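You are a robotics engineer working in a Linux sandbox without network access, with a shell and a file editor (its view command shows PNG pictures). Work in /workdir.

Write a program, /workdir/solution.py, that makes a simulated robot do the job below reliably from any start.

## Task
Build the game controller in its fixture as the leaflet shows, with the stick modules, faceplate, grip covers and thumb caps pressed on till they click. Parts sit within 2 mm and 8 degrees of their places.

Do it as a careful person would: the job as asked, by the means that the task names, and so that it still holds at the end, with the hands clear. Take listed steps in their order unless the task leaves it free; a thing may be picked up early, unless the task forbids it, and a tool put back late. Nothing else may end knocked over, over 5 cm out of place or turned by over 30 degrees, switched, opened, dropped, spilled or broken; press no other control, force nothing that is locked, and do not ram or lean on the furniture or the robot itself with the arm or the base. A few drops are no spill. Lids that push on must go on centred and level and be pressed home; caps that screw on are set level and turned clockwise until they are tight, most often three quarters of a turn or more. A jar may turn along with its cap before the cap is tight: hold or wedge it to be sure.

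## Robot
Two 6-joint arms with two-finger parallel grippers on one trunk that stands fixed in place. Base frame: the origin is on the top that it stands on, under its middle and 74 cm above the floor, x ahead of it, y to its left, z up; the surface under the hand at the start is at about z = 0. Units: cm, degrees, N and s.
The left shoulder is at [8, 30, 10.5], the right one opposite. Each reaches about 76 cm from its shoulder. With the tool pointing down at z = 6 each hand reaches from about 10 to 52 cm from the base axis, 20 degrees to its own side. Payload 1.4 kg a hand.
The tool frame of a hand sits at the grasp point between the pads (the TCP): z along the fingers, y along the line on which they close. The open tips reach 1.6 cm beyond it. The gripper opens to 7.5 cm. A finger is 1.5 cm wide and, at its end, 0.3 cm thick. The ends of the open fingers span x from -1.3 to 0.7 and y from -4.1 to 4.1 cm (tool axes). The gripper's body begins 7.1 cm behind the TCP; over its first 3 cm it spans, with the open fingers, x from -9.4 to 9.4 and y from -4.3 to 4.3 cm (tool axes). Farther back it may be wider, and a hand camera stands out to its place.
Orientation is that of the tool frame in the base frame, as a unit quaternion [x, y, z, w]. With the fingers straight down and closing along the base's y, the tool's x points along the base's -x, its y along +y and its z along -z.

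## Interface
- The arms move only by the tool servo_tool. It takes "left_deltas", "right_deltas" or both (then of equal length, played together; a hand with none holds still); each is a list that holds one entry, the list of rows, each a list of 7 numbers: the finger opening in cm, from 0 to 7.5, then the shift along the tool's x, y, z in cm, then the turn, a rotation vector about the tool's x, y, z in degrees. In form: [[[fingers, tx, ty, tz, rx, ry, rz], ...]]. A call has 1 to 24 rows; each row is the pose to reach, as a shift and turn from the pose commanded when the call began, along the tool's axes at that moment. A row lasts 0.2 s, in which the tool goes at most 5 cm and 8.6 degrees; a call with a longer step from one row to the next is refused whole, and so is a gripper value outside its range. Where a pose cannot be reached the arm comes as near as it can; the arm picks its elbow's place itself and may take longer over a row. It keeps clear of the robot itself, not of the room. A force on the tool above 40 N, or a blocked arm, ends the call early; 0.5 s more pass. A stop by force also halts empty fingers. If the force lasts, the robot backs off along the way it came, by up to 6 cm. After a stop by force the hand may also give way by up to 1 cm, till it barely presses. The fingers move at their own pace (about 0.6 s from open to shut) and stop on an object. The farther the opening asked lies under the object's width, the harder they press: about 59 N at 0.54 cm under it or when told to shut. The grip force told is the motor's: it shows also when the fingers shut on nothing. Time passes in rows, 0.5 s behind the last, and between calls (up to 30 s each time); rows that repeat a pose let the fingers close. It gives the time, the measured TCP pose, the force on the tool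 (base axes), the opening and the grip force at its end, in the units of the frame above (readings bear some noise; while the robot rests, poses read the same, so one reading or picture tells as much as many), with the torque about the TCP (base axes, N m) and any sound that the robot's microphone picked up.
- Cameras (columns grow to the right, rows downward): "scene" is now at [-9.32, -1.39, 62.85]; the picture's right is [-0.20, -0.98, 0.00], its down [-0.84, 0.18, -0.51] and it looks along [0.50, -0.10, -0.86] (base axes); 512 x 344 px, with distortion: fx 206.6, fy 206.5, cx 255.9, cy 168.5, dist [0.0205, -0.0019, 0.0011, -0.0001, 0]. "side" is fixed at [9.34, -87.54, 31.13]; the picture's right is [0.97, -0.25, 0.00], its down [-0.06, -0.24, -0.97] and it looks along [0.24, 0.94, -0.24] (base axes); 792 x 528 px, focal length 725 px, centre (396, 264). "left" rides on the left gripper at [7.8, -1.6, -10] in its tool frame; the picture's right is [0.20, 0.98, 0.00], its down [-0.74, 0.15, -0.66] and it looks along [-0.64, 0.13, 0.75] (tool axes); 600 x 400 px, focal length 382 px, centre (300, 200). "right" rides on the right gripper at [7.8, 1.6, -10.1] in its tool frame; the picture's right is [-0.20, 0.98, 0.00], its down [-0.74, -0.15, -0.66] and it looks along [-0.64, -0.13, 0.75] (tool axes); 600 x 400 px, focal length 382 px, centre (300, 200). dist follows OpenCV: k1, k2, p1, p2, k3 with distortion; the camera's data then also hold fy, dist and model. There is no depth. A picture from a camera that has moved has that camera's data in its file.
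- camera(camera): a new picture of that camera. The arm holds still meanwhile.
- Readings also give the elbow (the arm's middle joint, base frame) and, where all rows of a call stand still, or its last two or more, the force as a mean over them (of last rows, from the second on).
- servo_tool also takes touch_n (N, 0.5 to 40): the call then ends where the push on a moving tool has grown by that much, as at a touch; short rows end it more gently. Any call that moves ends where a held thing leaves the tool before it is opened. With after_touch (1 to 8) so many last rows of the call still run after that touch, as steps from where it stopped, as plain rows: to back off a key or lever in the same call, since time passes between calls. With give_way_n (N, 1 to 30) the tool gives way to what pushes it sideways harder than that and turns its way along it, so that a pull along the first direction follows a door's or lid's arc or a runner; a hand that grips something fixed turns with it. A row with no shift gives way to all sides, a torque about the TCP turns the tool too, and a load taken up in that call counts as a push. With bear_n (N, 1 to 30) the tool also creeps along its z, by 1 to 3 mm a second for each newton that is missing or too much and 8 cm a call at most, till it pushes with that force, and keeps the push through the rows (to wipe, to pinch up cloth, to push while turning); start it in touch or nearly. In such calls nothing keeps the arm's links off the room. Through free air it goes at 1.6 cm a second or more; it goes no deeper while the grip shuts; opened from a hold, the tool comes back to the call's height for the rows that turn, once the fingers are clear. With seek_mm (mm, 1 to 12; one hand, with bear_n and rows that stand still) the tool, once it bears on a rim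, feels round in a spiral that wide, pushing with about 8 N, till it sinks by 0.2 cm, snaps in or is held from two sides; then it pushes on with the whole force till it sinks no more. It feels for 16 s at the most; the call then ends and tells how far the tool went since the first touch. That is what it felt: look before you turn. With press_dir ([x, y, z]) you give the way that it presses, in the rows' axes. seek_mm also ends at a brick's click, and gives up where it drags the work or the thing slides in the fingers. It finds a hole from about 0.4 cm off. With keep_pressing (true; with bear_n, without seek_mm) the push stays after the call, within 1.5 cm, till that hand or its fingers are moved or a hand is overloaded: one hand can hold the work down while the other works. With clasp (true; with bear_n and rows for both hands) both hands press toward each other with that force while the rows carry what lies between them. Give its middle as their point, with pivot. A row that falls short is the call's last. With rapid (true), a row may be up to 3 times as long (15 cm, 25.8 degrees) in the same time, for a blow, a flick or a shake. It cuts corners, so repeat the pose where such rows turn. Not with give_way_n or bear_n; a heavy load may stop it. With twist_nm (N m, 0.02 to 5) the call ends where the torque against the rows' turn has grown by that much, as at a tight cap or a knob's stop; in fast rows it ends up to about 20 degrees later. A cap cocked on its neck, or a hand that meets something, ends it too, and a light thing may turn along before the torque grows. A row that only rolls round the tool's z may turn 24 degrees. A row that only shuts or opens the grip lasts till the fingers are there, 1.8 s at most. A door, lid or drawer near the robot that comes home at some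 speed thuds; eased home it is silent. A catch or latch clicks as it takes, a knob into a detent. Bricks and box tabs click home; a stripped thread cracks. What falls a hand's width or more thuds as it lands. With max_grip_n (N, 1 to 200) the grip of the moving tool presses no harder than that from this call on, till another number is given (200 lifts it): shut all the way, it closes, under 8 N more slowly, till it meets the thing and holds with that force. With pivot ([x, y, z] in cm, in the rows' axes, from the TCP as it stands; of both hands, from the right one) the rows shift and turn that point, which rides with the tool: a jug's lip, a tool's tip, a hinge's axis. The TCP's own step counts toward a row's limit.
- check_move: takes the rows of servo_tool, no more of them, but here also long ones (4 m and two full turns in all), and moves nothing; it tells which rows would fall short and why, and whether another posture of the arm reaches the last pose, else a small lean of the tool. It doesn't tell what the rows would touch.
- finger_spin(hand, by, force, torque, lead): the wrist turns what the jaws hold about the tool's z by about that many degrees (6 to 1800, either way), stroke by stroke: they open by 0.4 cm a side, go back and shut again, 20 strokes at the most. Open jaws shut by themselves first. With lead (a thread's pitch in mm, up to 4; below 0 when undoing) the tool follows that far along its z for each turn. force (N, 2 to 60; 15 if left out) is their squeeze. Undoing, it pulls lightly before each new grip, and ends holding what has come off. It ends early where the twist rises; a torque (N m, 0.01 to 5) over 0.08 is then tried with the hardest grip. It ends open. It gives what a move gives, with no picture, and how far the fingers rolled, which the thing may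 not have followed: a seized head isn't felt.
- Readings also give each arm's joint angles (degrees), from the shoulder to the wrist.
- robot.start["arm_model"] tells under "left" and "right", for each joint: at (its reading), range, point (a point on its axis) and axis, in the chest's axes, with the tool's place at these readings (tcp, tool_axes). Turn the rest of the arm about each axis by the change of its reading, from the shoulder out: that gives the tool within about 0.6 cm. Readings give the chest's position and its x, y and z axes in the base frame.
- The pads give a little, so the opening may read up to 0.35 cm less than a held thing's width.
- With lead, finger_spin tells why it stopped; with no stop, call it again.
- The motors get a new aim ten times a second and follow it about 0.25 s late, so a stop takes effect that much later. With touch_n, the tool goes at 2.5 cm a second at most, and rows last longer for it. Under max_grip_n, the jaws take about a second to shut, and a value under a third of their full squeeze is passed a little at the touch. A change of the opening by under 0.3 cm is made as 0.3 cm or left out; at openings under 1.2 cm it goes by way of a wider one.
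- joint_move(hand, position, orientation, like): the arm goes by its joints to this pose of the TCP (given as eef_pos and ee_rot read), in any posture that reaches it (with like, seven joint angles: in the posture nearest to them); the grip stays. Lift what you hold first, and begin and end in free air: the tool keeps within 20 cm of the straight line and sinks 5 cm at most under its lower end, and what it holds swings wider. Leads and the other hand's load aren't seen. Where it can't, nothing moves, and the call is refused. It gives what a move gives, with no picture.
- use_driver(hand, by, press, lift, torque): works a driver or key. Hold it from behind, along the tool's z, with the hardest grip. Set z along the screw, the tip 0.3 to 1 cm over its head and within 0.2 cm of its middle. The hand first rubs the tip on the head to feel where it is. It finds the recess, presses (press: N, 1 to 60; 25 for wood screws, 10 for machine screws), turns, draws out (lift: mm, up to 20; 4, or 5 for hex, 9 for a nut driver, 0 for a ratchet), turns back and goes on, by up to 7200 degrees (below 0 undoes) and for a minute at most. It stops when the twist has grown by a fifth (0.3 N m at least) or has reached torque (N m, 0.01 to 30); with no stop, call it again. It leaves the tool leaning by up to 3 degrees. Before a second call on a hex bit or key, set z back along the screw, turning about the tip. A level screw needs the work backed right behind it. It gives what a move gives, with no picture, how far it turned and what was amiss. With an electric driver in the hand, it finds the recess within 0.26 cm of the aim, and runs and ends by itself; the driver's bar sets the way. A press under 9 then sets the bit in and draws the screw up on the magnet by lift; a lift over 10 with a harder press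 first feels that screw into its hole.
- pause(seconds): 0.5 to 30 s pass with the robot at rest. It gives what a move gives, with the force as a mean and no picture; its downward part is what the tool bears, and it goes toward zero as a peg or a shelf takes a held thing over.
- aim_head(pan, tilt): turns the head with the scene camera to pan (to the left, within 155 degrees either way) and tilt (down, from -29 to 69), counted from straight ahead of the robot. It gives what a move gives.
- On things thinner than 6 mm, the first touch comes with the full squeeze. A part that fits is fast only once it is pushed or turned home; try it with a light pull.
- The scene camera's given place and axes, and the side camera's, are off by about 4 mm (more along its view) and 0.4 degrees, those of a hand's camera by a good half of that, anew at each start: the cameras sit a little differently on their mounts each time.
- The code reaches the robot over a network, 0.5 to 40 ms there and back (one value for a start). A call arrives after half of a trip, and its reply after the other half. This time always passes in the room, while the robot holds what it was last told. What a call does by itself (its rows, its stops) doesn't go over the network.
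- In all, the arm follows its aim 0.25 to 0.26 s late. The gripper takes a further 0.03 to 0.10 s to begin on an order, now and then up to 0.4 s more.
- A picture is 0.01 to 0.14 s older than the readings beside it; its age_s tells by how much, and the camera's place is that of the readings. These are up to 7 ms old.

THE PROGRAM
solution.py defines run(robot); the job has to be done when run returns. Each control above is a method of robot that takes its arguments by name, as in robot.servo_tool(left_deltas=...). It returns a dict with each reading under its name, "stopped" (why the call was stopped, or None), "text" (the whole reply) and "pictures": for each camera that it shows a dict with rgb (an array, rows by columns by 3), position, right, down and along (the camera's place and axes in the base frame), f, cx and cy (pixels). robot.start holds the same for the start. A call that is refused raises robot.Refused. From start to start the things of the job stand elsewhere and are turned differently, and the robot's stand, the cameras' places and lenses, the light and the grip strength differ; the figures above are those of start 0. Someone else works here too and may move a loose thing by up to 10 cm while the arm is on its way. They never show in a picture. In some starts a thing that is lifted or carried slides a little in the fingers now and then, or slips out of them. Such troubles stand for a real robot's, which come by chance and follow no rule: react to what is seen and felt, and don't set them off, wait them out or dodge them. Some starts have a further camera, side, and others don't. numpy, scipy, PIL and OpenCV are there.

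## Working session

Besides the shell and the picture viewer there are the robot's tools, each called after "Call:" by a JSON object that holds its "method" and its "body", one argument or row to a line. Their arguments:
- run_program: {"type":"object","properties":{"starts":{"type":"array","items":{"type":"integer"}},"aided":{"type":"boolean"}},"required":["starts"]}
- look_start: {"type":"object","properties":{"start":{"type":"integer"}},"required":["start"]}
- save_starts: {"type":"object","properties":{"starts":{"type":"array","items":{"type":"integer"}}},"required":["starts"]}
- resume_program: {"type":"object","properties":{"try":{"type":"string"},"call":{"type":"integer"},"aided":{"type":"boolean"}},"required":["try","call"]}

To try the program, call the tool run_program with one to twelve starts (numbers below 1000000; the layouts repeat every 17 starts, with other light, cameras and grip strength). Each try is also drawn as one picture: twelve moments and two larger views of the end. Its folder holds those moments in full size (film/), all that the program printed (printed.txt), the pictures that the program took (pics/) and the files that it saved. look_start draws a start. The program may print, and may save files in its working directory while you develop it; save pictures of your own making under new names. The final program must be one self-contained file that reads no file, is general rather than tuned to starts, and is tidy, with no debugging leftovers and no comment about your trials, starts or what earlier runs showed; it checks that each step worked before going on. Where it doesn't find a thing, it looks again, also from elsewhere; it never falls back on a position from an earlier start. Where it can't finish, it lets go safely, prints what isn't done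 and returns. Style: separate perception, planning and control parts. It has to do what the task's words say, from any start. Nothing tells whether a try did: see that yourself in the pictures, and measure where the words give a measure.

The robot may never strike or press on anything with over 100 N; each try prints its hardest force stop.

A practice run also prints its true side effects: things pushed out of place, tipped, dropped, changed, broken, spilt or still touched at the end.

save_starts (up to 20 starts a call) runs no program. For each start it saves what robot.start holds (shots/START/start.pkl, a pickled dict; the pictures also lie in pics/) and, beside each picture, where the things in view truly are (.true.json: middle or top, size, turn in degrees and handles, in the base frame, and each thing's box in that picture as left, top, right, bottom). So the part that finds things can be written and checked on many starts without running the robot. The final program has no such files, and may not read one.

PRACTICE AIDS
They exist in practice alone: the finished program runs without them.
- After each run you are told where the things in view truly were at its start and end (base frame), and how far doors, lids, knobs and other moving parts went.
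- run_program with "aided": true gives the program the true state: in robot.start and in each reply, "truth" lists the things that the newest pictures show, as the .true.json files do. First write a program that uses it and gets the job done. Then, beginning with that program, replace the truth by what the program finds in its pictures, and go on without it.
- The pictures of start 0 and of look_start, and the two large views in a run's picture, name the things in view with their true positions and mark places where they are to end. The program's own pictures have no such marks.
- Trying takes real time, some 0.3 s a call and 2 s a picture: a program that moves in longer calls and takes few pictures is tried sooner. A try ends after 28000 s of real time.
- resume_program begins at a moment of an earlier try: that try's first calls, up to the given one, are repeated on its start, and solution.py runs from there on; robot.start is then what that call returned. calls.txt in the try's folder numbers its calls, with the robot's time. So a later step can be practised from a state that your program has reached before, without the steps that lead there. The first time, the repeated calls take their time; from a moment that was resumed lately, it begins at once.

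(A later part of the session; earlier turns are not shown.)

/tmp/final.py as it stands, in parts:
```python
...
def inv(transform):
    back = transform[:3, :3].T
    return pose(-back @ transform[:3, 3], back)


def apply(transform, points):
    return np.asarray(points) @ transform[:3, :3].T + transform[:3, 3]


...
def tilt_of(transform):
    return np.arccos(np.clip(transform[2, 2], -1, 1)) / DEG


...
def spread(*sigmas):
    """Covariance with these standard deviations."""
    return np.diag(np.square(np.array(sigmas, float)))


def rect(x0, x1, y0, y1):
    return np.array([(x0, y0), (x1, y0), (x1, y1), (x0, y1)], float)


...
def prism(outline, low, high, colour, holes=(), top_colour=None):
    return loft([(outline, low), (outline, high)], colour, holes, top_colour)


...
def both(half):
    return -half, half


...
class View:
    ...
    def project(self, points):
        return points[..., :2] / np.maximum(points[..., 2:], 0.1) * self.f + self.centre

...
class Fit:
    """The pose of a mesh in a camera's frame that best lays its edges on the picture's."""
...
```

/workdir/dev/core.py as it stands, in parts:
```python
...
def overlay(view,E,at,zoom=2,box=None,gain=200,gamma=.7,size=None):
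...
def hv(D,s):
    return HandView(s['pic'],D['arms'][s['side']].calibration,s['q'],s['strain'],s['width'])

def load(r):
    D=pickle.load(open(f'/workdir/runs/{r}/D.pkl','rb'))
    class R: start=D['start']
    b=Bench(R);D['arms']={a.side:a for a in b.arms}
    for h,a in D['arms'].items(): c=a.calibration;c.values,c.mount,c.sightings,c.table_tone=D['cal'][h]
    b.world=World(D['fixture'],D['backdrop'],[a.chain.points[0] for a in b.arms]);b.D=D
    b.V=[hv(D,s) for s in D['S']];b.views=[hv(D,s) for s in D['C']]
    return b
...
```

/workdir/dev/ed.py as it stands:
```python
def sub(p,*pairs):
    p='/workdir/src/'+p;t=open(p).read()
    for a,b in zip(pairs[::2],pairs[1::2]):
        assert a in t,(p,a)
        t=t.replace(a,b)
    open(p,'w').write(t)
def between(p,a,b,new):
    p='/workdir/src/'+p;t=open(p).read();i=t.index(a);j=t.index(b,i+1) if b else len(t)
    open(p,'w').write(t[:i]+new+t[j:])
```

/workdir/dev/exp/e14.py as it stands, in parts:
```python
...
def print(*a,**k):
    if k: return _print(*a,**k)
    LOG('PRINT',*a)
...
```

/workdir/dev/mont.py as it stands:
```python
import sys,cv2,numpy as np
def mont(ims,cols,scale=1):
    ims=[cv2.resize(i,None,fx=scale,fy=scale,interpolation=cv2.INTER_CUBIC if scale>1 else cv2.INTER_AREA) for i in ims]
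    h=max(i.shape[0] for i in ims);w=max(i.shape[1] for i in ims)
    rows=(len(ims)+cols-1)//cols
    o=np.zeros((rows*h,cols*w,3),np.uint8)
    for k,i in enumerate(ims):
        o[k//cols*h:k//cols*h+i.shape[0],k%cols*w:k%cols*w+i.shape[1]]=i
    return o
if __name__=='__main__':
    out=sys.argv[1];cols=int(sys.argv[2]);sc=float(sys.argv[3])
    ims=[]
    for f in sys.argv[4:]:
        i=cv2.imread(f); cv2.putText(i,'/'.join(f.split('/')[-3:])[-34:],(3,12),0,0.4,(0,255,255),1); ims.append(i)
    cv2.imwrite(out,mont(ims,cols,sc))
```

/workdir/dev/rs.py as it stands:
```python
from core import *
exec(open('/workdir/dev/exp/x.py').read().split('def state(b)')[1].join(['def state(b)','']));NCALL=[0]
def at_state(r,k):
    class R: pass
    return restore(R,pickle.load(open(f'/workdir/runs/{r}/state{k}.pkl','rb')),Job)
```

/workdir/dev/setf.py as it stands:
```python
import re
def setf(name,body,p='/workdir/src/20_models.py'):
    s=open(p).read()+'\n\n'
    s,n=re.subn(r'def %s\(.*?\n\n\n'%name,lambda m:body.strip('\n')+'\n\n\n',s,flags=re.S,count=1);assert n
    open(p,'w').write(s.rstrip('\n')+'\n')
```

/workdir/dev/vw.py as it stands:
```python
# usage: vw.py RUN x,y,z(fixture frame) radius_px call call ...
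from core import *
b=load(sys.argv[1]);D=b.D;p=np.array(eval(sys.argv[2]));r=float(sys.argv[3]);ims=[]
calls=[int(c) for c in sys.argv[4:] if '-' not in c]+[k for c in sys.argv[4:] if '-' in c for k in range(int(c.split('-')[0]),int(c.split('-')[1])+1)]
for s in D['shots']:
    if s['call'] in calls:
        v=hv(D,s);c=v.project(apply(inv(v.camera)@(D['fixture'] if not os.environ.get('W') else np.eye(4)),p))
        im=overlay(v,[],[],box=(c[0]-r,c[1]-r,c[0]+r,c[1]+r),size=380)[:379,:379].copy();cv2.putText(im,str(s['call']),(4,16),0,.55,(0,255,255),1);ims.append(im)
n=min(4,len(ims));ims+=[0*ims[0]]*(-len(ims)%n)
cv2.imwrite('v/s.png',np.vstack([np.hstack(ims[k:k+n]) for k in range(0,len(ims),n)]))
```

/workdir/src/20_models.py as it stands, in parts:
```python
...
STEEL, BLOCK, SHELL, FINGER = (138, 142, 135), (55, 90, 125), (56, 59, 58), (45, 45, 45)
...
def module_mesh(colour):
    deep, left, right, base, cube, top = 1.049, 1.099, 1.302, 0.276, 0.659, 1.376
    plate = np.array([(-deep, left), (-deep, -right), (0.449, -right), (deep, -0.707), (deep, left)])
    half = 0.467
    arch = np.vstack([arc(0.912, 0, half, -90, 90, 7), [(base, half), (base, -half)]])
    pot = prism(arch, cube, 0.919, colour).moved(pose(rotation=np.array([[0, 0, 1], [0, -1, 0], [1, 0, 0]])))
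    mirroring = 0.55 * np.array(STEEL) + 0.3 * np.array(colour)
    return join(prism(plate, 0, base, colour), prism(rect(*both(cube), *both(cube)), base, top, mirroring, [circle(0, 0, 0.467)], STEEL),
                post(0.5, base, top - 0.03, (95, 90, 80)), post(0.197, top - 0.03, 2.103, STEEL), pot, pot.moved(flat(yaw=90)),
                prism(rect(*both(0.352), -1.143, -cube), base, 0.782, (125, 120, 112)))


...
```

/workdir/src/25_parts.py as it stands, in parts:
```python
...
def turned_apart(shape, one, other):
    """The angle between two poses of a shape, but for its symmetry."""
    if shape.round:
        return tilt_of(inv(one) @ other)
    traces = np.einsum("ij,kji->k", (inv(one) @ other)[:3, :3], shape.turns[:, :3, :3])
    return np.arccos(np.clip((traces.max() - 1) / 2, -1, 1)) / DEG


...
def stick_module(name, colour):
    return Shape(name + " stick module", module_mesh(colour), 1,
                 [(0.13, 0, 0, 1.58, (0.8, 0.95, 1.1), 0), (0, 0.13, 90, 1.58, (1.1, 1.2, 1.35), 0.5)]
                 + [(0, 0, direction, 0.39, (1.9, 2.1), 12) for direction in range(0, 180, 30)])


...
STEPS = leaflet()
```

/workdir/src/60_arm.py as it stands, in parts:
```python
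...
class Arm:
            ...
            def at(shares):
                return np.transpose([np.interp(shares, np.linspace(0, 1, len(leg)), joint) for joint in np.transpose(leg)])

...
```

View /workdir/dev/v/s.png

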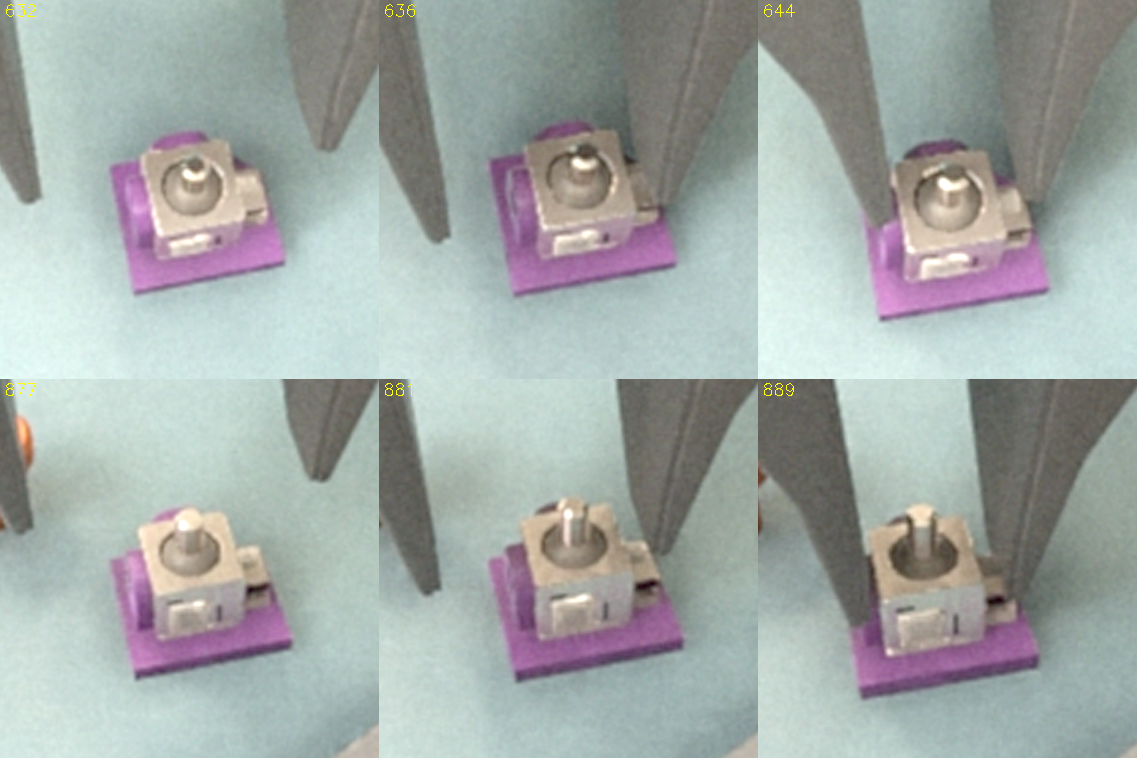

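```bash
cd /workdir/dev; cat > /tmp/e.py <<'E'
from ed import *
sub('20_models.py',"""                prism(rect(*both(0.352), -1.143, -cube), base, 0.782, (125, 120, 112)))""",
"""                prism(rect(*both(0.352), -1.143, -cube), base, 0.782, (125, 120, 112)),
                prism(rect(*both(0.3), -0.96, -cube), 0.85, 1.15, STEEL))""")
sub('25_parts.py',"(0, 0.13, 90, 1.58, (1.1, 1.2, 1.35), 0.5)","(0, -0.02, 90, 1.88, (1.15, 1.25), 1.5)")
E
PYTHONPATH=. python3 /tmp/e.py; sed -n 1,60p core.py | grep -n "def overlay" -A16; cat > _a.py <<'E'
from rs import *
b=load('033_start85');D=b.D;S=at_state('033_start85',7);th=next(t for t in S.world.loose if 'purple stick' in t.shape.name)
ims=[]
for s in D['shots']:
    if 621<s['call']<=632:
        v=hv(D,s);f=Fit(v,th.shape.mesh,inv(v.camera)@th.at,spread(.3,.3,.05,1,1,5),[],Fit.ROUGH);print(s['call'],f.support)
        c=v.project(apply(f.at,th.shape.middle));r=v.f*1.9/f.at[2,3];box=(c[0]-r,c[1]-r,c[0]+r,c[1]+r)
        ims.append(np.vstack([overlay(v,[],[],box=box,size=450)[:445,:445],overlay(v,[(th.shape.mesh,f.at)],[],box=box,size=450)[:445,:445]]))
cv2.imwrite('v/b.png',np.hstack(ims))
E
python3 _a.py;  W=1 python3 vw.py 033_start85 "46,29.5,1" 110 113 167 170 418
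```

```text
9:def overlay(view,E,at,zoom=2,box=None,gain=200,gamma=.7,size=None):
10-    if box is None: box=(0,0,view.width,view.height)
11-    x0,y0,x1,y1=box
12-    if size: zoom=size/max(x1-x0,y1-y0)
13-    M=np.array([[zoom,0,-(x0-.5)*zoom-.5],[0,zoom,-(y0-.5)*zoom-.5]])
14-    im=cv2.warpAffine(view.rgb[...,::-1].copy(),M,(int((x1-x0)*zoom),int((y1-y0)*zoom)),flags=cv2.INTER_CUBIC)
15-    im=(255*np.clip(im/gain,0,1)**gamma).astype(np.uint8)
16-    for e,a in zip(E,at):
17-        if not len(e.edge): continue
18-        p=view.project(apply(a,e.points))@M[:,:2].T+M[:,2]
19-        w=e.residuals(a,1.5)[1]/np.maximum(e.weight,1e-6) if hasattr(e,'found') else np.ones(len(p))
20-        for q,ww in zip(p,w): cv2.circle(im,tuple(int(v) for v in q*8),8,(0,255,0) if ww>.35 else (0,0,255),-1,cv2.LINE_AA,3)
21-    return im[::-1,::-1].copy()
22-def loadrun(r):
23-    D=pickle.load(open(f'/workdir/runs/{r}/D2.pkl','rb'))
24-    class R: start=D['start']
25-    D['arms']={h:Arm(R,h) for h in('left','right')}
625 0.7787824840050792
628 0.7755375404537155
632 0.7769220637526645
```

```bash
cd /workdir/dev; cp v/s.png v/a.png; sed -i 's/overlay(v,\[(th.shape.mesh,f.at)\],\[\],/overlay(v,[f.edges],[f.at],/' _a.py; python3 _a.py; python3 -c "
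import cv2,numpy as np
a,b=cv2.imread('v/a.png'),cv2.imread('v/b.png');a=cv2.resize(a,(b.shape[1],a.shape[0]*b.shape[1]//a.shape[1]));cv2.imwrite('v/s.png',np.vstack([b,a]))"
```

```text
625 0.7787824840050792
628 0.7755375404537155
632 0.7769220637526645
```

View /workdir/dev/v/s.png

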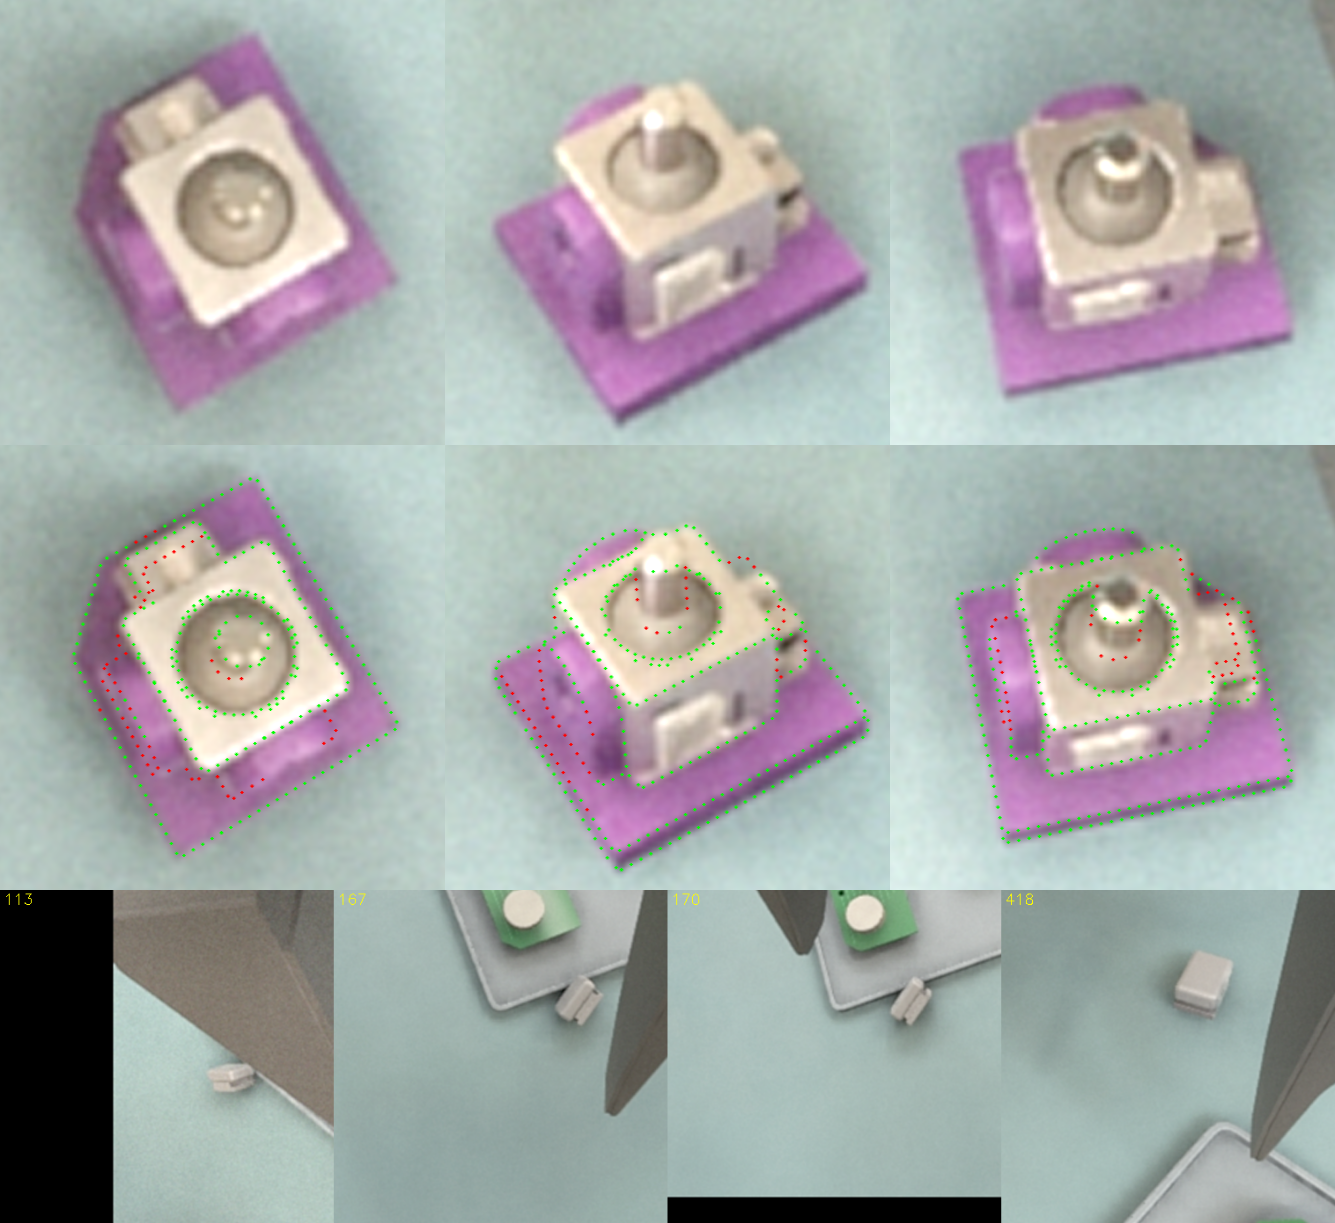

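```bash
cd /workdir/dev; cat > /tmp/e.py <<'E'
from ed import *
sub('20_models.py',"""base, 0.782, (125, 120, 112)),
                prism(rect(*both(0.3), -0.96, -cube), 0.85, 1.15, STEEL))""","""base, 0.782, (125, 120, 112)))""")
E
PYTHONPATH=. python3 /tmp/e.py; cat > _a.py <<'E'
from core import *
import glob
for r in sorted(glob.glob('/workdir/runs/02[4-7]*')+glob.glob('/workdir/runs/033*')):
    try: D=pickle.load(open(r+'/D.pkl','rb'))
    except Exception: continue
    H=[h for h in D['holds'] if h['kind']=='grip'];del D
    for k in range(19):
        try: S=pickle.load(open(r+f'/state{k}.pkl','rb'))
        except Exception: continue
        sh=STEPS[k].shape;h=next((h for h in H if h['call']>S['call'] and h['shape']==sh.name),None)
        old=[at for n,at,_ in S['loose'] if n==sh.name]
        if h is None or not old: continue
        at=min(old,key=lambda a:np.linalg.norm(a[:2,3]-h['at'][:2,3]));d=np.linalg.norm(apply(at,sh.middle)-apply(h['at'],sh.middle))
        if d>1.5: print(r[-11:],k,sh.name,round(d,1),'turned',round(turned_apart(sh,at,h['at'])),'tilts',round(tilt_of(at)),round(tilt_of(h['at'])),'y',at[:3,1].round(1),h['at'][:3,1].round(1))
E
python3 _a.py
```

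```text
025_start36 4 shoulder button 23.5 turned 94 tilts 0 0 y [ 0.8  0.6 -0. ] [ 0.6 -0.8 -0. ]
026_start37 3 shoulder button 8.5 turned 1 tilts 0 0 y [ 0.9 -0.5  0. ] [ 0.9 -0.5 -0. ]
026_start38 16 direction pad 7.7 turned 0 tilts 0 0 y [-0.8  0.6 -0. ] [-0.8  0.6 -0. ]
026_start41 6 orange stick module 6.7 turned 3 tilts 0 0 y [-1.   0.3 -0. ] [-0.9  0.3  0. ]
027_start43 4 shoulder button 2.9 turned 1 tilts 0 0 y [-0.2 -1.  -0. ] [-0.3 -1.  -0. ]
027_start49 3 shoulder button 6.2 turned 2 tilts 0 0 y [0.6 0.8 0. ] [0.6 0.8 0. ]
027_start50 6 orange stick module 5.5 turned 0 tilts 0 0 y [-0.2  1.  -0. ] [-0.2  1.   0. ]
033_start53 9 right grip cover 6.5 turned 7 tilts 0 0 y [-0.6  0.8 -0. ] [-0.7  0.7  0. ]
033_start85 4 shoulder button 9.5 turned 175 tilts 9 90 y [ 0.8  0.5 -0.2] [-1.  -0.3 -0. ]
```

```bash
cd /workdir/runs; for f in 0[12]*/log.txt 033*/log.txt; do awk -v r=${f%/*} '/=====/{k=$4" "$5} /TROUBLE.*(left the tool|no longer|slid too far)/{print r,k,substr($0,1,150)}' $f; done | head -30; ls -d 0[12]*_start* 033* | wc -l
```

```text
019_start23 shoulder button 501 TROUBLE the left arm was stopped: stopped in row 6 (left hand): the held thing left the tool; the commanded pose is now the measured one
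019_start23 orange stick 1030 TROUBLE the left arm was stopped: stopped in row 13 (left hand): the held thing left the tool; the commanded pose is now the measured one
52
```

```bash
cd /workdir; wc -l src/*; cat src/60_arm.py
```

```text
   257 src/10_geometry.py
   158 src/20_models.py
   149 src/25_parts.py
   271 src/30_fitting.py
   166 src/40_chain.py
   173 src/45_eyes.py
   110 src/47_world.py
   253 src/48_finding.py
   113 src/49_holding.py
   147 src/50_space.py
   187 src/55_grasps.py
   207 src/60_arm.py
   129 src/70_bench.py
   281 src/80_skills.py
   117 src/90_job.py
  2718 total
# =====================================================================================
# Control, part 1: moving one soft arm whose joints stick and slip
# =====================================================================================


class Trouble(Exception):
    """A step did not go as planned."""


def short_rows(reply):
    """The numbers of the rows that a reply tells to be out of reach."""
    listed = re.search(r"row ([\d, ]+)\(row", reply["text"])
    return [int(number) for number in listed[1].split(",")] if listed else []


class Arm:
    """Commands are made in joint space, where friction can be allowed for joint by joint."""

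    DRAG = np.array([0.52, 1.17, 0.92, 0.67, 0.72, 0.66])
    BREAKAWAY = np.array([0.85, 1.85, 1.45, 0.9, 0.9, 0.8])
    YIELD = np.array([0.55, 0.7, 0.75, 0.52, 0.5, 0.5])
    SCATTER = 0.07
    STIFFNESS = np.array([1.4, 1.4, 1.4, 0.7, 0.2, 0.2])

    def __init__(self, robot, side):
        start = robot.start
        self.robot, self.side = robot, side
        self.chain = Chain(start["arm_model"][side], pose(start["chest position"], np.array(start["chest axes"]).T))
        self.calibration = Calibration(self.chain, inv(read_pose(start, side)) @ camera_pose(start["pictures"][side]))
        self.bias = np.array([0.0, -0.1, -0.2, 0.1, 0.0, 0.0])
        self.breakaway = np.array([self.BREAKAWAY, self.BREAKAWAY])
        self.opening, self.lost, self.clicks = OPEN, False, 0
        self.park = self.drawn_in(0)
        self.read(start)
        self.aim = self.q.copy()

    def drawn_in(self, outward):
        """Readings with the hand raised near the base, which is turned outward by an angle."""
        return np.array([outward * np.sign(self.chain.points[0, 1]) * self.chain.axes[0, 2], -5.0, 100.0, 80.0, 90.0, 0.0])

    def read(self, reply):
        self.reply = reply
        self.q = self.chain.joints_of(reply, self.side)
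        self.width = reply[self.side + "_grip_width"]
        self.force = np.array(reply[self.side + "_contact_force"], float)

    def tool(self):
        return self.calibration.tool(self.q, self.strain())

    def strain(self):
        return self.aim - self.q - self.bias

    def rest(self):
        """Makes the robot's own aim the pose that it has, so that rows can be counted from there. Says if it did."""
        target = self.chain.forward(self.q)[0]
        self.aim = self.q.copy()
        try:
            self.read(self.robot.joint_move(hand=self.side, position=target[:3, 3].tolist(),
                                            orientation=Rotation.from_matrix(target[:3, :3]).as_quat().tolist()))
        except self.robot.Refused:
            return False
        return True

    def rows(self, aims):
        """The robot's rows for joint aims. Their rotation vectors go on smoothly beyond half a turn."""
        steps = inv(self.chain.forward(self.aim)[0]) @ self.chain.forward(aims)[0]
        vectors = rotvec(steps[:, :3, :3])
        for before, vector in zip(vectors, vectors[1:]):
            vector += 360 * unit(vector) * np.round((before - vector) @ unit(vector) / 360)
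        return np.c_[np.full(len(steps), self.opening), steps[:, :3, 3], vectors].tolist()

    def send(self, aims, **options):
        """Plays joint aims, one a row, and counts the clicks that are heard."""
        aims = np.array(aims)
        for first in range(0, len(aims), 24):
            part = aims[first:first + 24]
            try:
                self.read(self.robot.servo_tool(**{self.side + "_deltas": [self.rows(part)]}, rapid=True, **options))
            except self.robot.Refused as refusal:
                raise Trouble("a move of the %s arm was refused: %s" % (self.side, refusal))
            self.aim, self.clicks = part[-1], self.clicks + self.reply["text"].count("snap")
            if self.reply["stopped"] or len(part) in short_rows(self.reply):
                reason = self.reply["stopped"] or "out of reach"
                self.lost = "left the tool" in reason
                self.recover(not self.lost)
                raise Trouble("the %s arm was stopped: %s" % (self.side, reason))

    def recover(self, blocked):
        """After a stop, when the robot's aim is no longer known: rises if need be, and takes a new aim."""
        if not blocked and self.rest():
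            return
        for _ in range(3):
            up = read_pose(self.reply, self.side)[2, :3]
            rows = [[self.opening, *(up * height), 0.0, 0.0, 0.0] for height in (1.0, 2.0, 3.0, 3.0)]
            self.read(self.robot.servo_tool(**{self.side + "_deltas": [rows]}))
            if self.rest():
                break

    def look(self):
        picture = self.robot.camera(camera=self.side)["pictures"][self.side]
        return HandView(picture, self.calibration, self.q, self.strain(), self.width)

    def aims_along(self, waypoints, speed, smooth=False):
        """Aims that go through joint waypoints, leading each joint by its friction, and end unstrained."""
        stops, aims, sense = np.vstack([self.q, waypoints]), [], np.zeros(6)
        for leg in [stops] if smooth else zip(stops, stops[1:]):
            def at(shares):
                return np.transpose([np.interp(shares, np.linspace(0, 1, len(leg)), joint) for joint in np.transpose(leg)])

            tools = self.chain.forward(at(np.linspace(0, 1, 7)))[0]
            length, turning = np.linalg.norm(np.reshape([*map(offset_between, tools, tools[1:])], (-1, 2, 3)), axis=2).sum(0)
            share = np.linspace(0, 1, int(1.3 * max(length, turning / 3.2, np.abs(leg[-1] - leg[0]).max() / 2.5) / speed) + 3)
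            path = at(share - 0.6 * np.sin(2 * np.pi * share) / (2 * np.pi))
            for before, after in zip(path, path[1:]):
                sense = np.clip(sense + (after - before) / 0.15, -1, 1)
                aims.append(after + self.bias + self.DRAG * sense)
        return np.array(aims + aims[-1:] * 2 + [stops[-1] + self.bias])

    def follow(self, waypoints, speed=4.0, smooth=False):
        self.send(self.aims_along(waypoints, speed, smooth))

    def would_miss(self, waypoints, then=()):
        """Which of 24 aims, along these waypoints and then at some more, the robot says it would not reach."""
        aims = self.aims_along(waypoints, 2.0)
        aims = np.vstack([aims[np.linspace(0, len(aims) - 2, 25 - len(then)).astype(int)[1:]], *then])
        try:
            return short_rows(self.robot.check_move(**{self.side + "_deltas": [self.rows(aims)]}))
        except self.robot.Refused:
            return []

    def hindrance(self, tool):
        """How many of eight nudges the robot would cut short at a pose, to keep the hand off its body. Infinite if it can't get there."""
        above, there = self.calibration.joints(np.array([flat(z=3.0) @ tool, tool]))[0]
        pulls = [q + self.BREAKAWAY * (0, up, out, out, 0, 0) for q in (above, there) for up, out in product((-1, 1), repeat=2)]
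        missed = self.would_miss([np.r_[above[0], self.park[1:5], above[5]], above], [above, there] + pulls)
        return np.inf if {15, 16} & set(missed) else sum(row > 16 for row in missed)

    def nudge(self, change):
        """Small joint steps, made by a short pull beyond each joint's breakaway."""
        before, sense, moving = self.q, np.sign(change), change != 0
        way = (sense > 0).astype(int), np.arange(6)
        pull = sense * self.breakaway[way] + change / self.YIELD
        self.send([before + self.bias + pull, before + self.bias + change])
        missing = np.clip((change - (self.q - before)) * sense / self.YIELD, -0.3, 0.3)
        self.breakaway[way] += np.where(moving, 0.35 * missing, 0)
        self.breakaway = np.clip(self.breakaway, 0.4 * self.BREAKAWAY, 2.2 * self.BREAKAWAY)

    def set_fingers(self, opening, **options):
        self.opening, self.lost = min(opening, OPEN), False
        self.send([self.aim], **options)

    def jacobian(self, point):
        """True shift of a point that rides with the tool, and turn, for a degree of each joint."""
        moved = self.calibration.tool(self.q + 0.1 * np.eye(6)) @ inv(self.calibration.tool(self.q))
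        return np.vstack([(carried(moved, point[None])[:, 0] - point).T, rotvec(moved[:, :3, :3]).T]) / 0.1

    def shift_to(self, tool, speed=2.0):
        """Goes straight to a tool pose nearby, or as near as the joints allow."""
        start = self.calibration.tool(self.q)
        count = 1 + int(np.linalg.norm(tool[:3, 3] - start[:3, 3]) / 2)
        tools = np.array([start @ step_of(twist_of(inv(start) @ tool) * (k + 1) / count) for k in range(count)])
        self.follow(np.clip(self.calibration.joints(tools)[0], self.chain.low + 2, self.chain.high - 2), speed, smooth=True)

    def rise(self, height, speed=1.0):
        self.shift_to(flat(z=height) @ self.calibration.tool(self.q), speed)

    def trim(self, carried_pose, goal, tolerance, above=0.0, tries=4):
        """Nudges the fewest joints till a pose in the tool frame is at its goal, or a dip above it. Says if it was."""
        for attempt in range(tries):
            at = self.tool() @ carried_pose
            jacobian = self.jacobian(at[:3, 3])
            along_dip = np.eye(6) - np.outer(jacobian[:, 1] / jacobian[2, 1] * (1, 1, 0, 1, 1, 1), np.eye(6)[2]) * (above > 0)
            error = (along_dip @ offset_between(at, goal) + (0, 0, above, 0, 0, 0)) / tolerance
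            jacobian = along_dip @ jacobian / np.array(tolerance)[:, None]
            LOG('trim', np.round(error, 1))  #D
            if error @ error < 1.5:
                return attempt == 0
            options = []
            for chosen in list(product((0, 1), repeat=6))[1:]:
                part = jacobian * chosen
                change = np.linalg.solve(part.T @ part + 0.5 * np.eye(6), part.T @ error)
                options.append((np.sum((part @ change - error) ** 2) + np.sum((part * self.SCATTER) ** 2), change))
            change = min(options, key=lambda option: option[0])[1]
            self.nudge(change / max(1.0, np.abs(change).max() / 1.5))
        return False

    def dip(self, point, depth):
        """Lowers a point by the shoulder alone, while the other joints stick. Returns how far it sank."""
        before, rate = self.q[1], -self.jacobian(point)[2, 1]
        aim = self.aim.copy()
        aim[1] = before + self.bias[1] + max(self.DRAG[1] + depth / rate, self.breakaway[1, 1] + 0.2)
        self.send([aim] * 2)
        aim[1] = self.q[1] + self.bias[1]
        self.send([aim])
        return (self.q[1] - before) * rate

    def press(self, point, forces):
        """Pushes a point straight down, harder and harder till something clicks. Says if it did."""
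        lead = -self.jacobian(point)[2] / DEG / 100 / self.STIFFNESS
        base, clicks = self.q + self.bias + (0, self.DRAG[1], 0, 0, 0, 0), self.clicks
        for last, force in zip((0, *forces), forces):
            self.send([base + lead * newtons for newtons in (*np.linspace(last, force, 4)[1:], force)])
            LOG('press', force, self.force)  #D
            if self.clicks > clicks:
                break
        self.send([self.aim + share * (self.q + self.bias - self.aim) for share in (0.4, 0.8, 1.0)])
        return self.clicks > clicks
```

```bash
cd /workdir; cat src/80_skills.py
```

```text
# =====================================================================================
# Control, part 3: taking parts, putting them down and seating them
# =====================================================================================

GRIP_N, CLICK_FORCES = 30.0, (12, 20, 26, 32)


class Assembler(Bench):
    """What an arm can do with a part."""

    def __init__(self, robot):
        super().__init__(robot)
        self.hold, self.tried = None, []

    def clicked(self):
        """Whether a click was heard since the present part was last taken."""
        return any(arm.clicks for arm in self.arms)

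    def forget_clicks(self):
        for arm in self.arms:
            arm.clicks = 0

    def is_guided(self, thing, step):
        return step.guides(inv(self.world.fixture) @ thing.at)

    def is_home(self, thing, step):
        return self.clicked() if step.clicks else step.holds(inv(self.world.fixture) @ thing.at)

    def look_closely(self, arm, thing):
        """Up to two pictures of a thing from different sides."""
        place, turns = thing.middle, attitudes(range(0, 360, 15), range(-40, 51, 10), (-25, 0, 25))
        q, tools = viewpoints(arm, self.space(arm), place, np.array((13, 16, 20, 26, 33)) + 0.4 * thing.shape.size, turns, row=0.25)
        eyes = (tools @ arm.calibration.camera())[:, :3, 3] - place
        sides = unit(eyes)
        sights = place + np.linspace(0.06, 0.8, 30)[:, None] * eyes[:, None]
        hidden = Space.over((self.world.heights(thing), CELL), sights) < 0
        merit = -0.05 * np.linalg.norm(eyes, axis=1) - 3 * np.maximum(0.72 - sides[:, 2], 0) - 2 * hidden
        merit += self.chance.normal(0, 0.03, len(q))
        views = []
        for _ in range(min(10, len(q))):
            apart = [np.minimum(np.linalg.norm(sides - unit(view.camera[:3, 3] - place), axis=1), 0.7) for view in views]
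            best = np.argmax(merit + 2 * sum(apart) - 0.004 * np.abs(q - arm.q).max(1))
            merit[np.abs(q - q[best]).max(1) < 15] -= 10
            with suppress(Trouble):
                self.go(arm, q[best])
                views.append(arm.look())
            if len(views) == 2:
                break
        return views

    def inspect(self, thing, step, least, trusted=True):
        """Finds a thing's exact pose from close by. Says if it is there; if not, it is forgotten.

        A trusted thing needs less evidence if it is found just where it was known to be.
        """
        world, shape = self.world, thing.shape
        at_seat = np.linalg.norm(thing.middle - apply(world.fixture @ step.seat, shape.middle)) < 2.0
        arm = self.working if at_seat and self.working else self.planner(thing, step).handiest_arm()
        views = self.look_closely(arm, thing) or self.look_closely(self.other(arm), thing)
        found = Search(world, views, thing, thing.middle, 1.0).examine(shape, thing.middle)
        LOG('inspect', round(found.score, 2), found.middle - thing.middle, round(tilt_of(found.at), 1))  #D
        if at_seat and views:
            sights = [sight_in_seat(view, world, thing, step) for view in views]
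            if np.mean([sight.score for sight in sights]) > max(found.score - 0.1, 0.4):
                found, least = max(sights, key=lambda sight: sight.score), 0.4
        agrees = np.linalg.norm(found.middle - thing.middle) < 0.3 and turned_apart(shape, found.at, thing.at) < 15
        if found.score < min(least, 0.36 if agrees and trusted else 1.0):
            world.loose.remove(thing)
            return False
        thing.at, thing.doubt = found.at, found.doubt
        return True

    def handicaps(self, arm, grasps):
        """Extra costs for grasps like those with which this step has failed."""
        costs = np.zeros(len(grasps.costs))
        for move in self.tried:
            if move.arm is arm:
                costs += 1.0 + 3.0 * (np.einsum("kij,ij->k", grasps.tools[:, :3, :3], move.grasp.tools[:3, :3]) > 2.9)
        return costs

    def planner(self, thing, step):
        return Planner(self.world, {arm: self.space(arm, thing) for arm in self.arms}, thing, step, self.handicaps)

    def plan(self, thing, step):
        """The best move toward the seat, and the opening with which to go there.

        Where the hand comes near the robot's body, the robot is asked too. Narrow fingers need less room there.
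        """
        planner, options = self.planner(thing, step), []
        for _ in range(40):
            move = planner.best()
            if move is None or move.cost > min((cost for cost, _, _ in options), default=np.inf):
                break
            arm = move.arm
            self.take_turn(arm)
            for handicap, opening in ((0, min(move.opening + 1.0, OPEN)), (3, float(move.grasp.widths) + 0.6)):
                arm.set_fingers(opening)
                gap = planner.spaces[arm].gaps(arm.calibration.joints(move.tool)[0], move.tool, opening)
                hindrance = 0 if gap > 4.5 else arm.hindrance(move.tool)
                LOG('MOVE', move.arm.side, round(move.cost, 1), thing.middle, 'pitch', round(np.arcsin(-move.tool[2, 0]) / DEG), 'w', move.grasp.widths, round(opening, 1), 'gap', round(float(gap), 1), hindrance, move.goal[:2, 3] if move.detour else '')  #D
                options.append((move.cost + handicap + 4 * hindrance, move, opening))
                if hindrance == 0:
                    break
            if options[-1][0] == move.cost:
                break
            planner.rule_out(move)
        cost, move, opening = min(options, key=lambda option: option[0], default=(np.inf, None, None))
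        if np.isinf(cost):
            raise Trouble("no way was found to take the %s" % thing.shape.name)
        return move, opening

    def pick(self, thing, move, opening):
        """Comes down over a thing by sight, grips it and lifts it."""
        arm, grasp, shape = move.arm, inv(thing.at) @ move.tool, thing.shape
        rise = max(apply(thing.at, shape.hull)[:, 2].max(), PART_HEIGHT) + 0.8 - lowest(move.tool, FINGERTIPS)
        self.go(arm, arm.calibration.joints(flat(z=rise) @ move.tool)[0], opening)
        for across, least in ((0.4, 0.38), (0.1, 0.27)):
            at, support = follow_up(arm.look(), self.world, thing, across)
            LOG('follow', round(support, 2), offset_between(arm.tool(), at @ grasp))  #D
            if support < least:
                self.world.mirages.append(Thing(shape, thing.at))
                raise Trouble("the %s is not seen where it was" % shape.name)
            thing.at = at
            if across > 0.1:
                arm.set_fingers(min(move.opening, opening))
                arm.trim(pose(PAD_SPOT), flat(z=rise) @ at @ grasp @ pose(PAD_SPOT), (0.15, 0.15, 0.6, 3, 3, 3))
                arm.shift_to(flat(z=0.08) @ at @ grasp, 1.0)
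        arm.trim(pose(PAD_SPOT), at @ grasp @ pose(PAD_SPOT), (0.07, 0.07, 0.07, 1.5, 1.5, 1.5), tries=6)
        arm.set_fingers(shape.squeeze * move.grasp.widths if shape.squeeze < 1 else 0.0, max_grip_n=GRIP_N)
        LOG('grip', arm.width, float(move.grasp.widths), arm.reply[arm.side + '_grasp_force'])  #D
        hold = Hold(arm, thing, move.grasp, arm.look(), self.world)
        LOG('hold', round(hold.support, 2), twist_of(hold.pose @ move.grasp.tools))  #D
        if not -0.5 < arm.width - hold.width < 0.3 or hold.support < 0.3:
            raise Trouble("the fingers missed the %s" % shape.name)
        self.hold = hold
        self.forget_clicks()
        if shape.stand and at[2, 3] > shape.stand:
            raise_to(self.world.mounts, STAND_ROOM, at)
        arm.rise(PART_HEIGHT + 0.8, 2.0)

    def carry(self, at):
        """Brings the held thing to a pose."""
        hold, arm = self.hold, self.hold.arm
        q, reached = arm.calibration.joints(at @ inv(hold.pose), 2.0)
        if not reached:
            raise Trouble("the %s can't be brought there as it is held" % hold.shape.name)
        self.travel(arm, q, arm.opening, hold, 3.0)

    def observe(self):
        """Looks at the fixture and at what is held. Returns the fixture's pose as the arm reckons it."""
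        view, hold = self.working.look(), self.hold
        fixture = sight_fixture(view, self.world, [(hold.mesh, view.tool @ hold.pose)] if hold else [])
        if hold:
            hold.track(view, [(self.world.assembly(), fixture)])
        return fixture

    def let_go(self):
        hold, arm = self.hold, self.hold.arm
        hold.thing.at, self.hold = arm.tool() @ hold.pose, None
        arm.set_fingers(hold.width + 0.5)
        arm.rise(3.0)

    def lower(self, points, height):
        """Dips till the lowest of these points of the tool frame is at a height, or something is met."""
        arm, stalled = self.working, False
        for _ in range(9):
            left = lowest(arm.tool(), points) - height
            if left < 0.12:
                break
            depth = np.clip(left, 0.35, 0.5)
            stalls = arm.dip(apply(arm.tool(), points.mean(0)), depth + 0.3 * stalled) < 0.5 * depth
            if stalls and (stalled or left < 0.22):
                break
            stalled = stalls

    def put_down(self, spot):
        hold, arm = self.hold, self.hold.arm
        self.carry(flat(z=PART_HEIGHT + 0.8) @ spot)
        with suppress(Trouble):
            hold.track(arm.look(), neighbours(self.world, spot[:3, 3], hold.shape.size + 6, hold.thing))
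        arm.shift_to(flat(z=0.4) @ spot @ inv(hold.pose), 1.0)
        self.lower(apply(hold.pose, hold.shape.hull), lowest(spot, hold.shape.hull) - 0.6)
        self.let_go()

    def line_up(self, seat, step):
        """Trims the held part by sight till it hangs a dip above its seat's entry. Returns the seat's pose."""
        hold, arm = self.hold, self.hold.arm
        radius = step.shape.size / 2 * DEG
        tolerance = (0.03, 0.03, 0.16, *[min(1.2, 0.06 / radius)] * 2, 30 if step.shape.round else min(1.2, 0.03 / radius))
        for _ in range(8):
            goal = self.observe() @ seat
            error = twist_of(inv(goal) @ arm.tool() @ hold.pose)
            if error[2] > step.entry + 1.0 or np.abs(error[3:5]).max() > 3:
                arm.shift_to(flat(z=step.entry + 0.4) @ goal @ inv(hold.pose), 1.0)
            elif arm.trim(hold.pose, flat(z=step.entry - step.funnel / 2) @ goal, tolerance, 0.3 + step.funnel / 2):
                break
        return goal

    def insert(self, step, seat):
        """Lets the held part into a seat, given in the fixture's frame, and lets go. A firm part that clicks is pressed first."""
        hold, arm, aside, soft = self.hold, self.hold.arm, np.zeros(2), step.shape.squeeze < 1
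        self.carry(self.world.fixture @ flat(z=step.entry + 2.0) @ seat)
        for tries_left in range(4, -1, -1):
            goal = self.line_up(seat @ flat(*aside), step)
            self.lower(hold.pose[None, :3, 3], goal[2, 3] + (0.2 if soft else -0.2 if step.clicks else step.release))
            off = twist_of(inv(self.observe() @ seat) @ arm.tool() @ hold.pose)
            LOG('LOWERED', off, step.entry, aside)  #D
            across, height = np.hypot(*off[:2]), off[2] - step.entry
            if not step.clicks:
                done = across < 0.2 and height < -0.12 - step.funnel * (tries_left > 0)
            elif soft:
                done = across < (0.25 if height < -0.3 else 0.15) or self.clicked()
            else:
                done = self.clicked() or across < 0.2 and height < 0.1 and arm.press(goal[:3, 3], CLICK_FORCES)
            if done:
                return self.let_go()
            aside = -0.03 * unit(off[:2])
            arm.rise(1.5)
        raise Trouble("the %s does not go in" % hold.shape.name)

    def check(self, thing, step):
        """Says if a thing that the hand has just left is plainly seen in its seat."""
        self.working.set_fingers(OPEN)
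        sight = sight_in_seat(self.working.look(), self.world, thing, step)
        if sight.score < 0.5 or not self.is_guided(sight, step):
            return False
        thing.at, thing.doubt = sight.at, sight.doubt
        return True

    def push_home(self, thing, step):
        """Pushes down on a part in its seat with shut fingers: till it clicks, or lightly if it is not to click."""
        for point in step.pushes:
            point = apply(inv(self.world.fixture) @ thing.at, point)
            push = plan_push({arm: self.space(arm) for arm in self.arms}, apply(self.world.fixture, point))
            if push is None or self.is_home(thing, step):
                continue
            arm, tool, touch = push
            self.go(arm, arm.calibration.joints(flat(z=2.0) @ tool)[0], 3.0)
            goal = pose(apply(self.observe(), point), tool[:3, :3])
            arm.set_fingers(0.0, max_grip_n=GRIP_N)
            arm.shift_to(flat(z=0.5) @ goal @ pose(-touch), 1.0)
            arm.trim(pose(touch), goal, (0.06, 0.06, 0.15, 5, 5, 5), 0.35, 8)
            self.lower(touch[None], goal[2, 3] - step.entry - 0.2)
            LOG('PUSH', apply(arm.tool(), touch) - goal[:3, 3])  #D
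            if not self.is_home(thing, step):
                arm.press(goal[:3, 3], CLICK_FORCES if step.clicks else (6,))
            LOG('PUSHED', self.clicked(), apply(arm.tool(), touch) - goal[:3, 3])  #D
            arm.rise(3.0)
            if not step.clicks:
                self.check(thing, step)

    def set_aside(self):
        """Puts what the hand holds on a free spot, upright if it is held about so."""
        hold, arm = self.hold, self.hold.arm
        arm.rise(1.5)
        at = arm.tool() @ hold.pose
        lying = hold.shape.rests[0] if tilt_of(at) < 30 else pose(rotation=at[:3, :3])
        lying = flat(z=-lowest(lying, hold.shape.hull)) @ lying
        spots = free_spots(self.world.heights(hold.thing), hold.shape, [arm], 8)
        places = np.array([flat(*spot, yaw) @ lying for spot in spots for yaw in range(0, 360, 30)]).reshape(-1, 4, 4)
        costs = handling_costs(arm, self.space(arm, hold.thing), flat(z=0.3) @ places @ inv(hold.pose), hold.width + 0.5, 3.0, 0.0)
        if np.isinf(costs).all():
            raise Trouble("there is no room to put the %s down" % hold.shape.name)
        costs += 0.1 * np.linalg.norm(places[:, :3, 3] - at[:3, 3], axis=1) + self.chance.normal(0, 0.3, len(costs))
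        self.put_down(places[costs.argmin()])

    def free_hand(self):
        """After a trouble: sets down whatever the working hand still holds, and clears the hand."""
        arm = self.working
        for _ in range(3):
            if self.hold and not arm.lost and not self.clicked():
                with suppress(Trouble):
                    self.set_aside()
        if self.hold:
            self.hold.thing.at = arm.tool() @ self.hold.pose
            self.world.loose.remove(self.hold.thing)
            self.hold = None
        if arm:
            with suppress(Trouble):
                arm.set_fingers(max(arm.opening, arm.width + 0.5))
                arm.rise(3.0)
```

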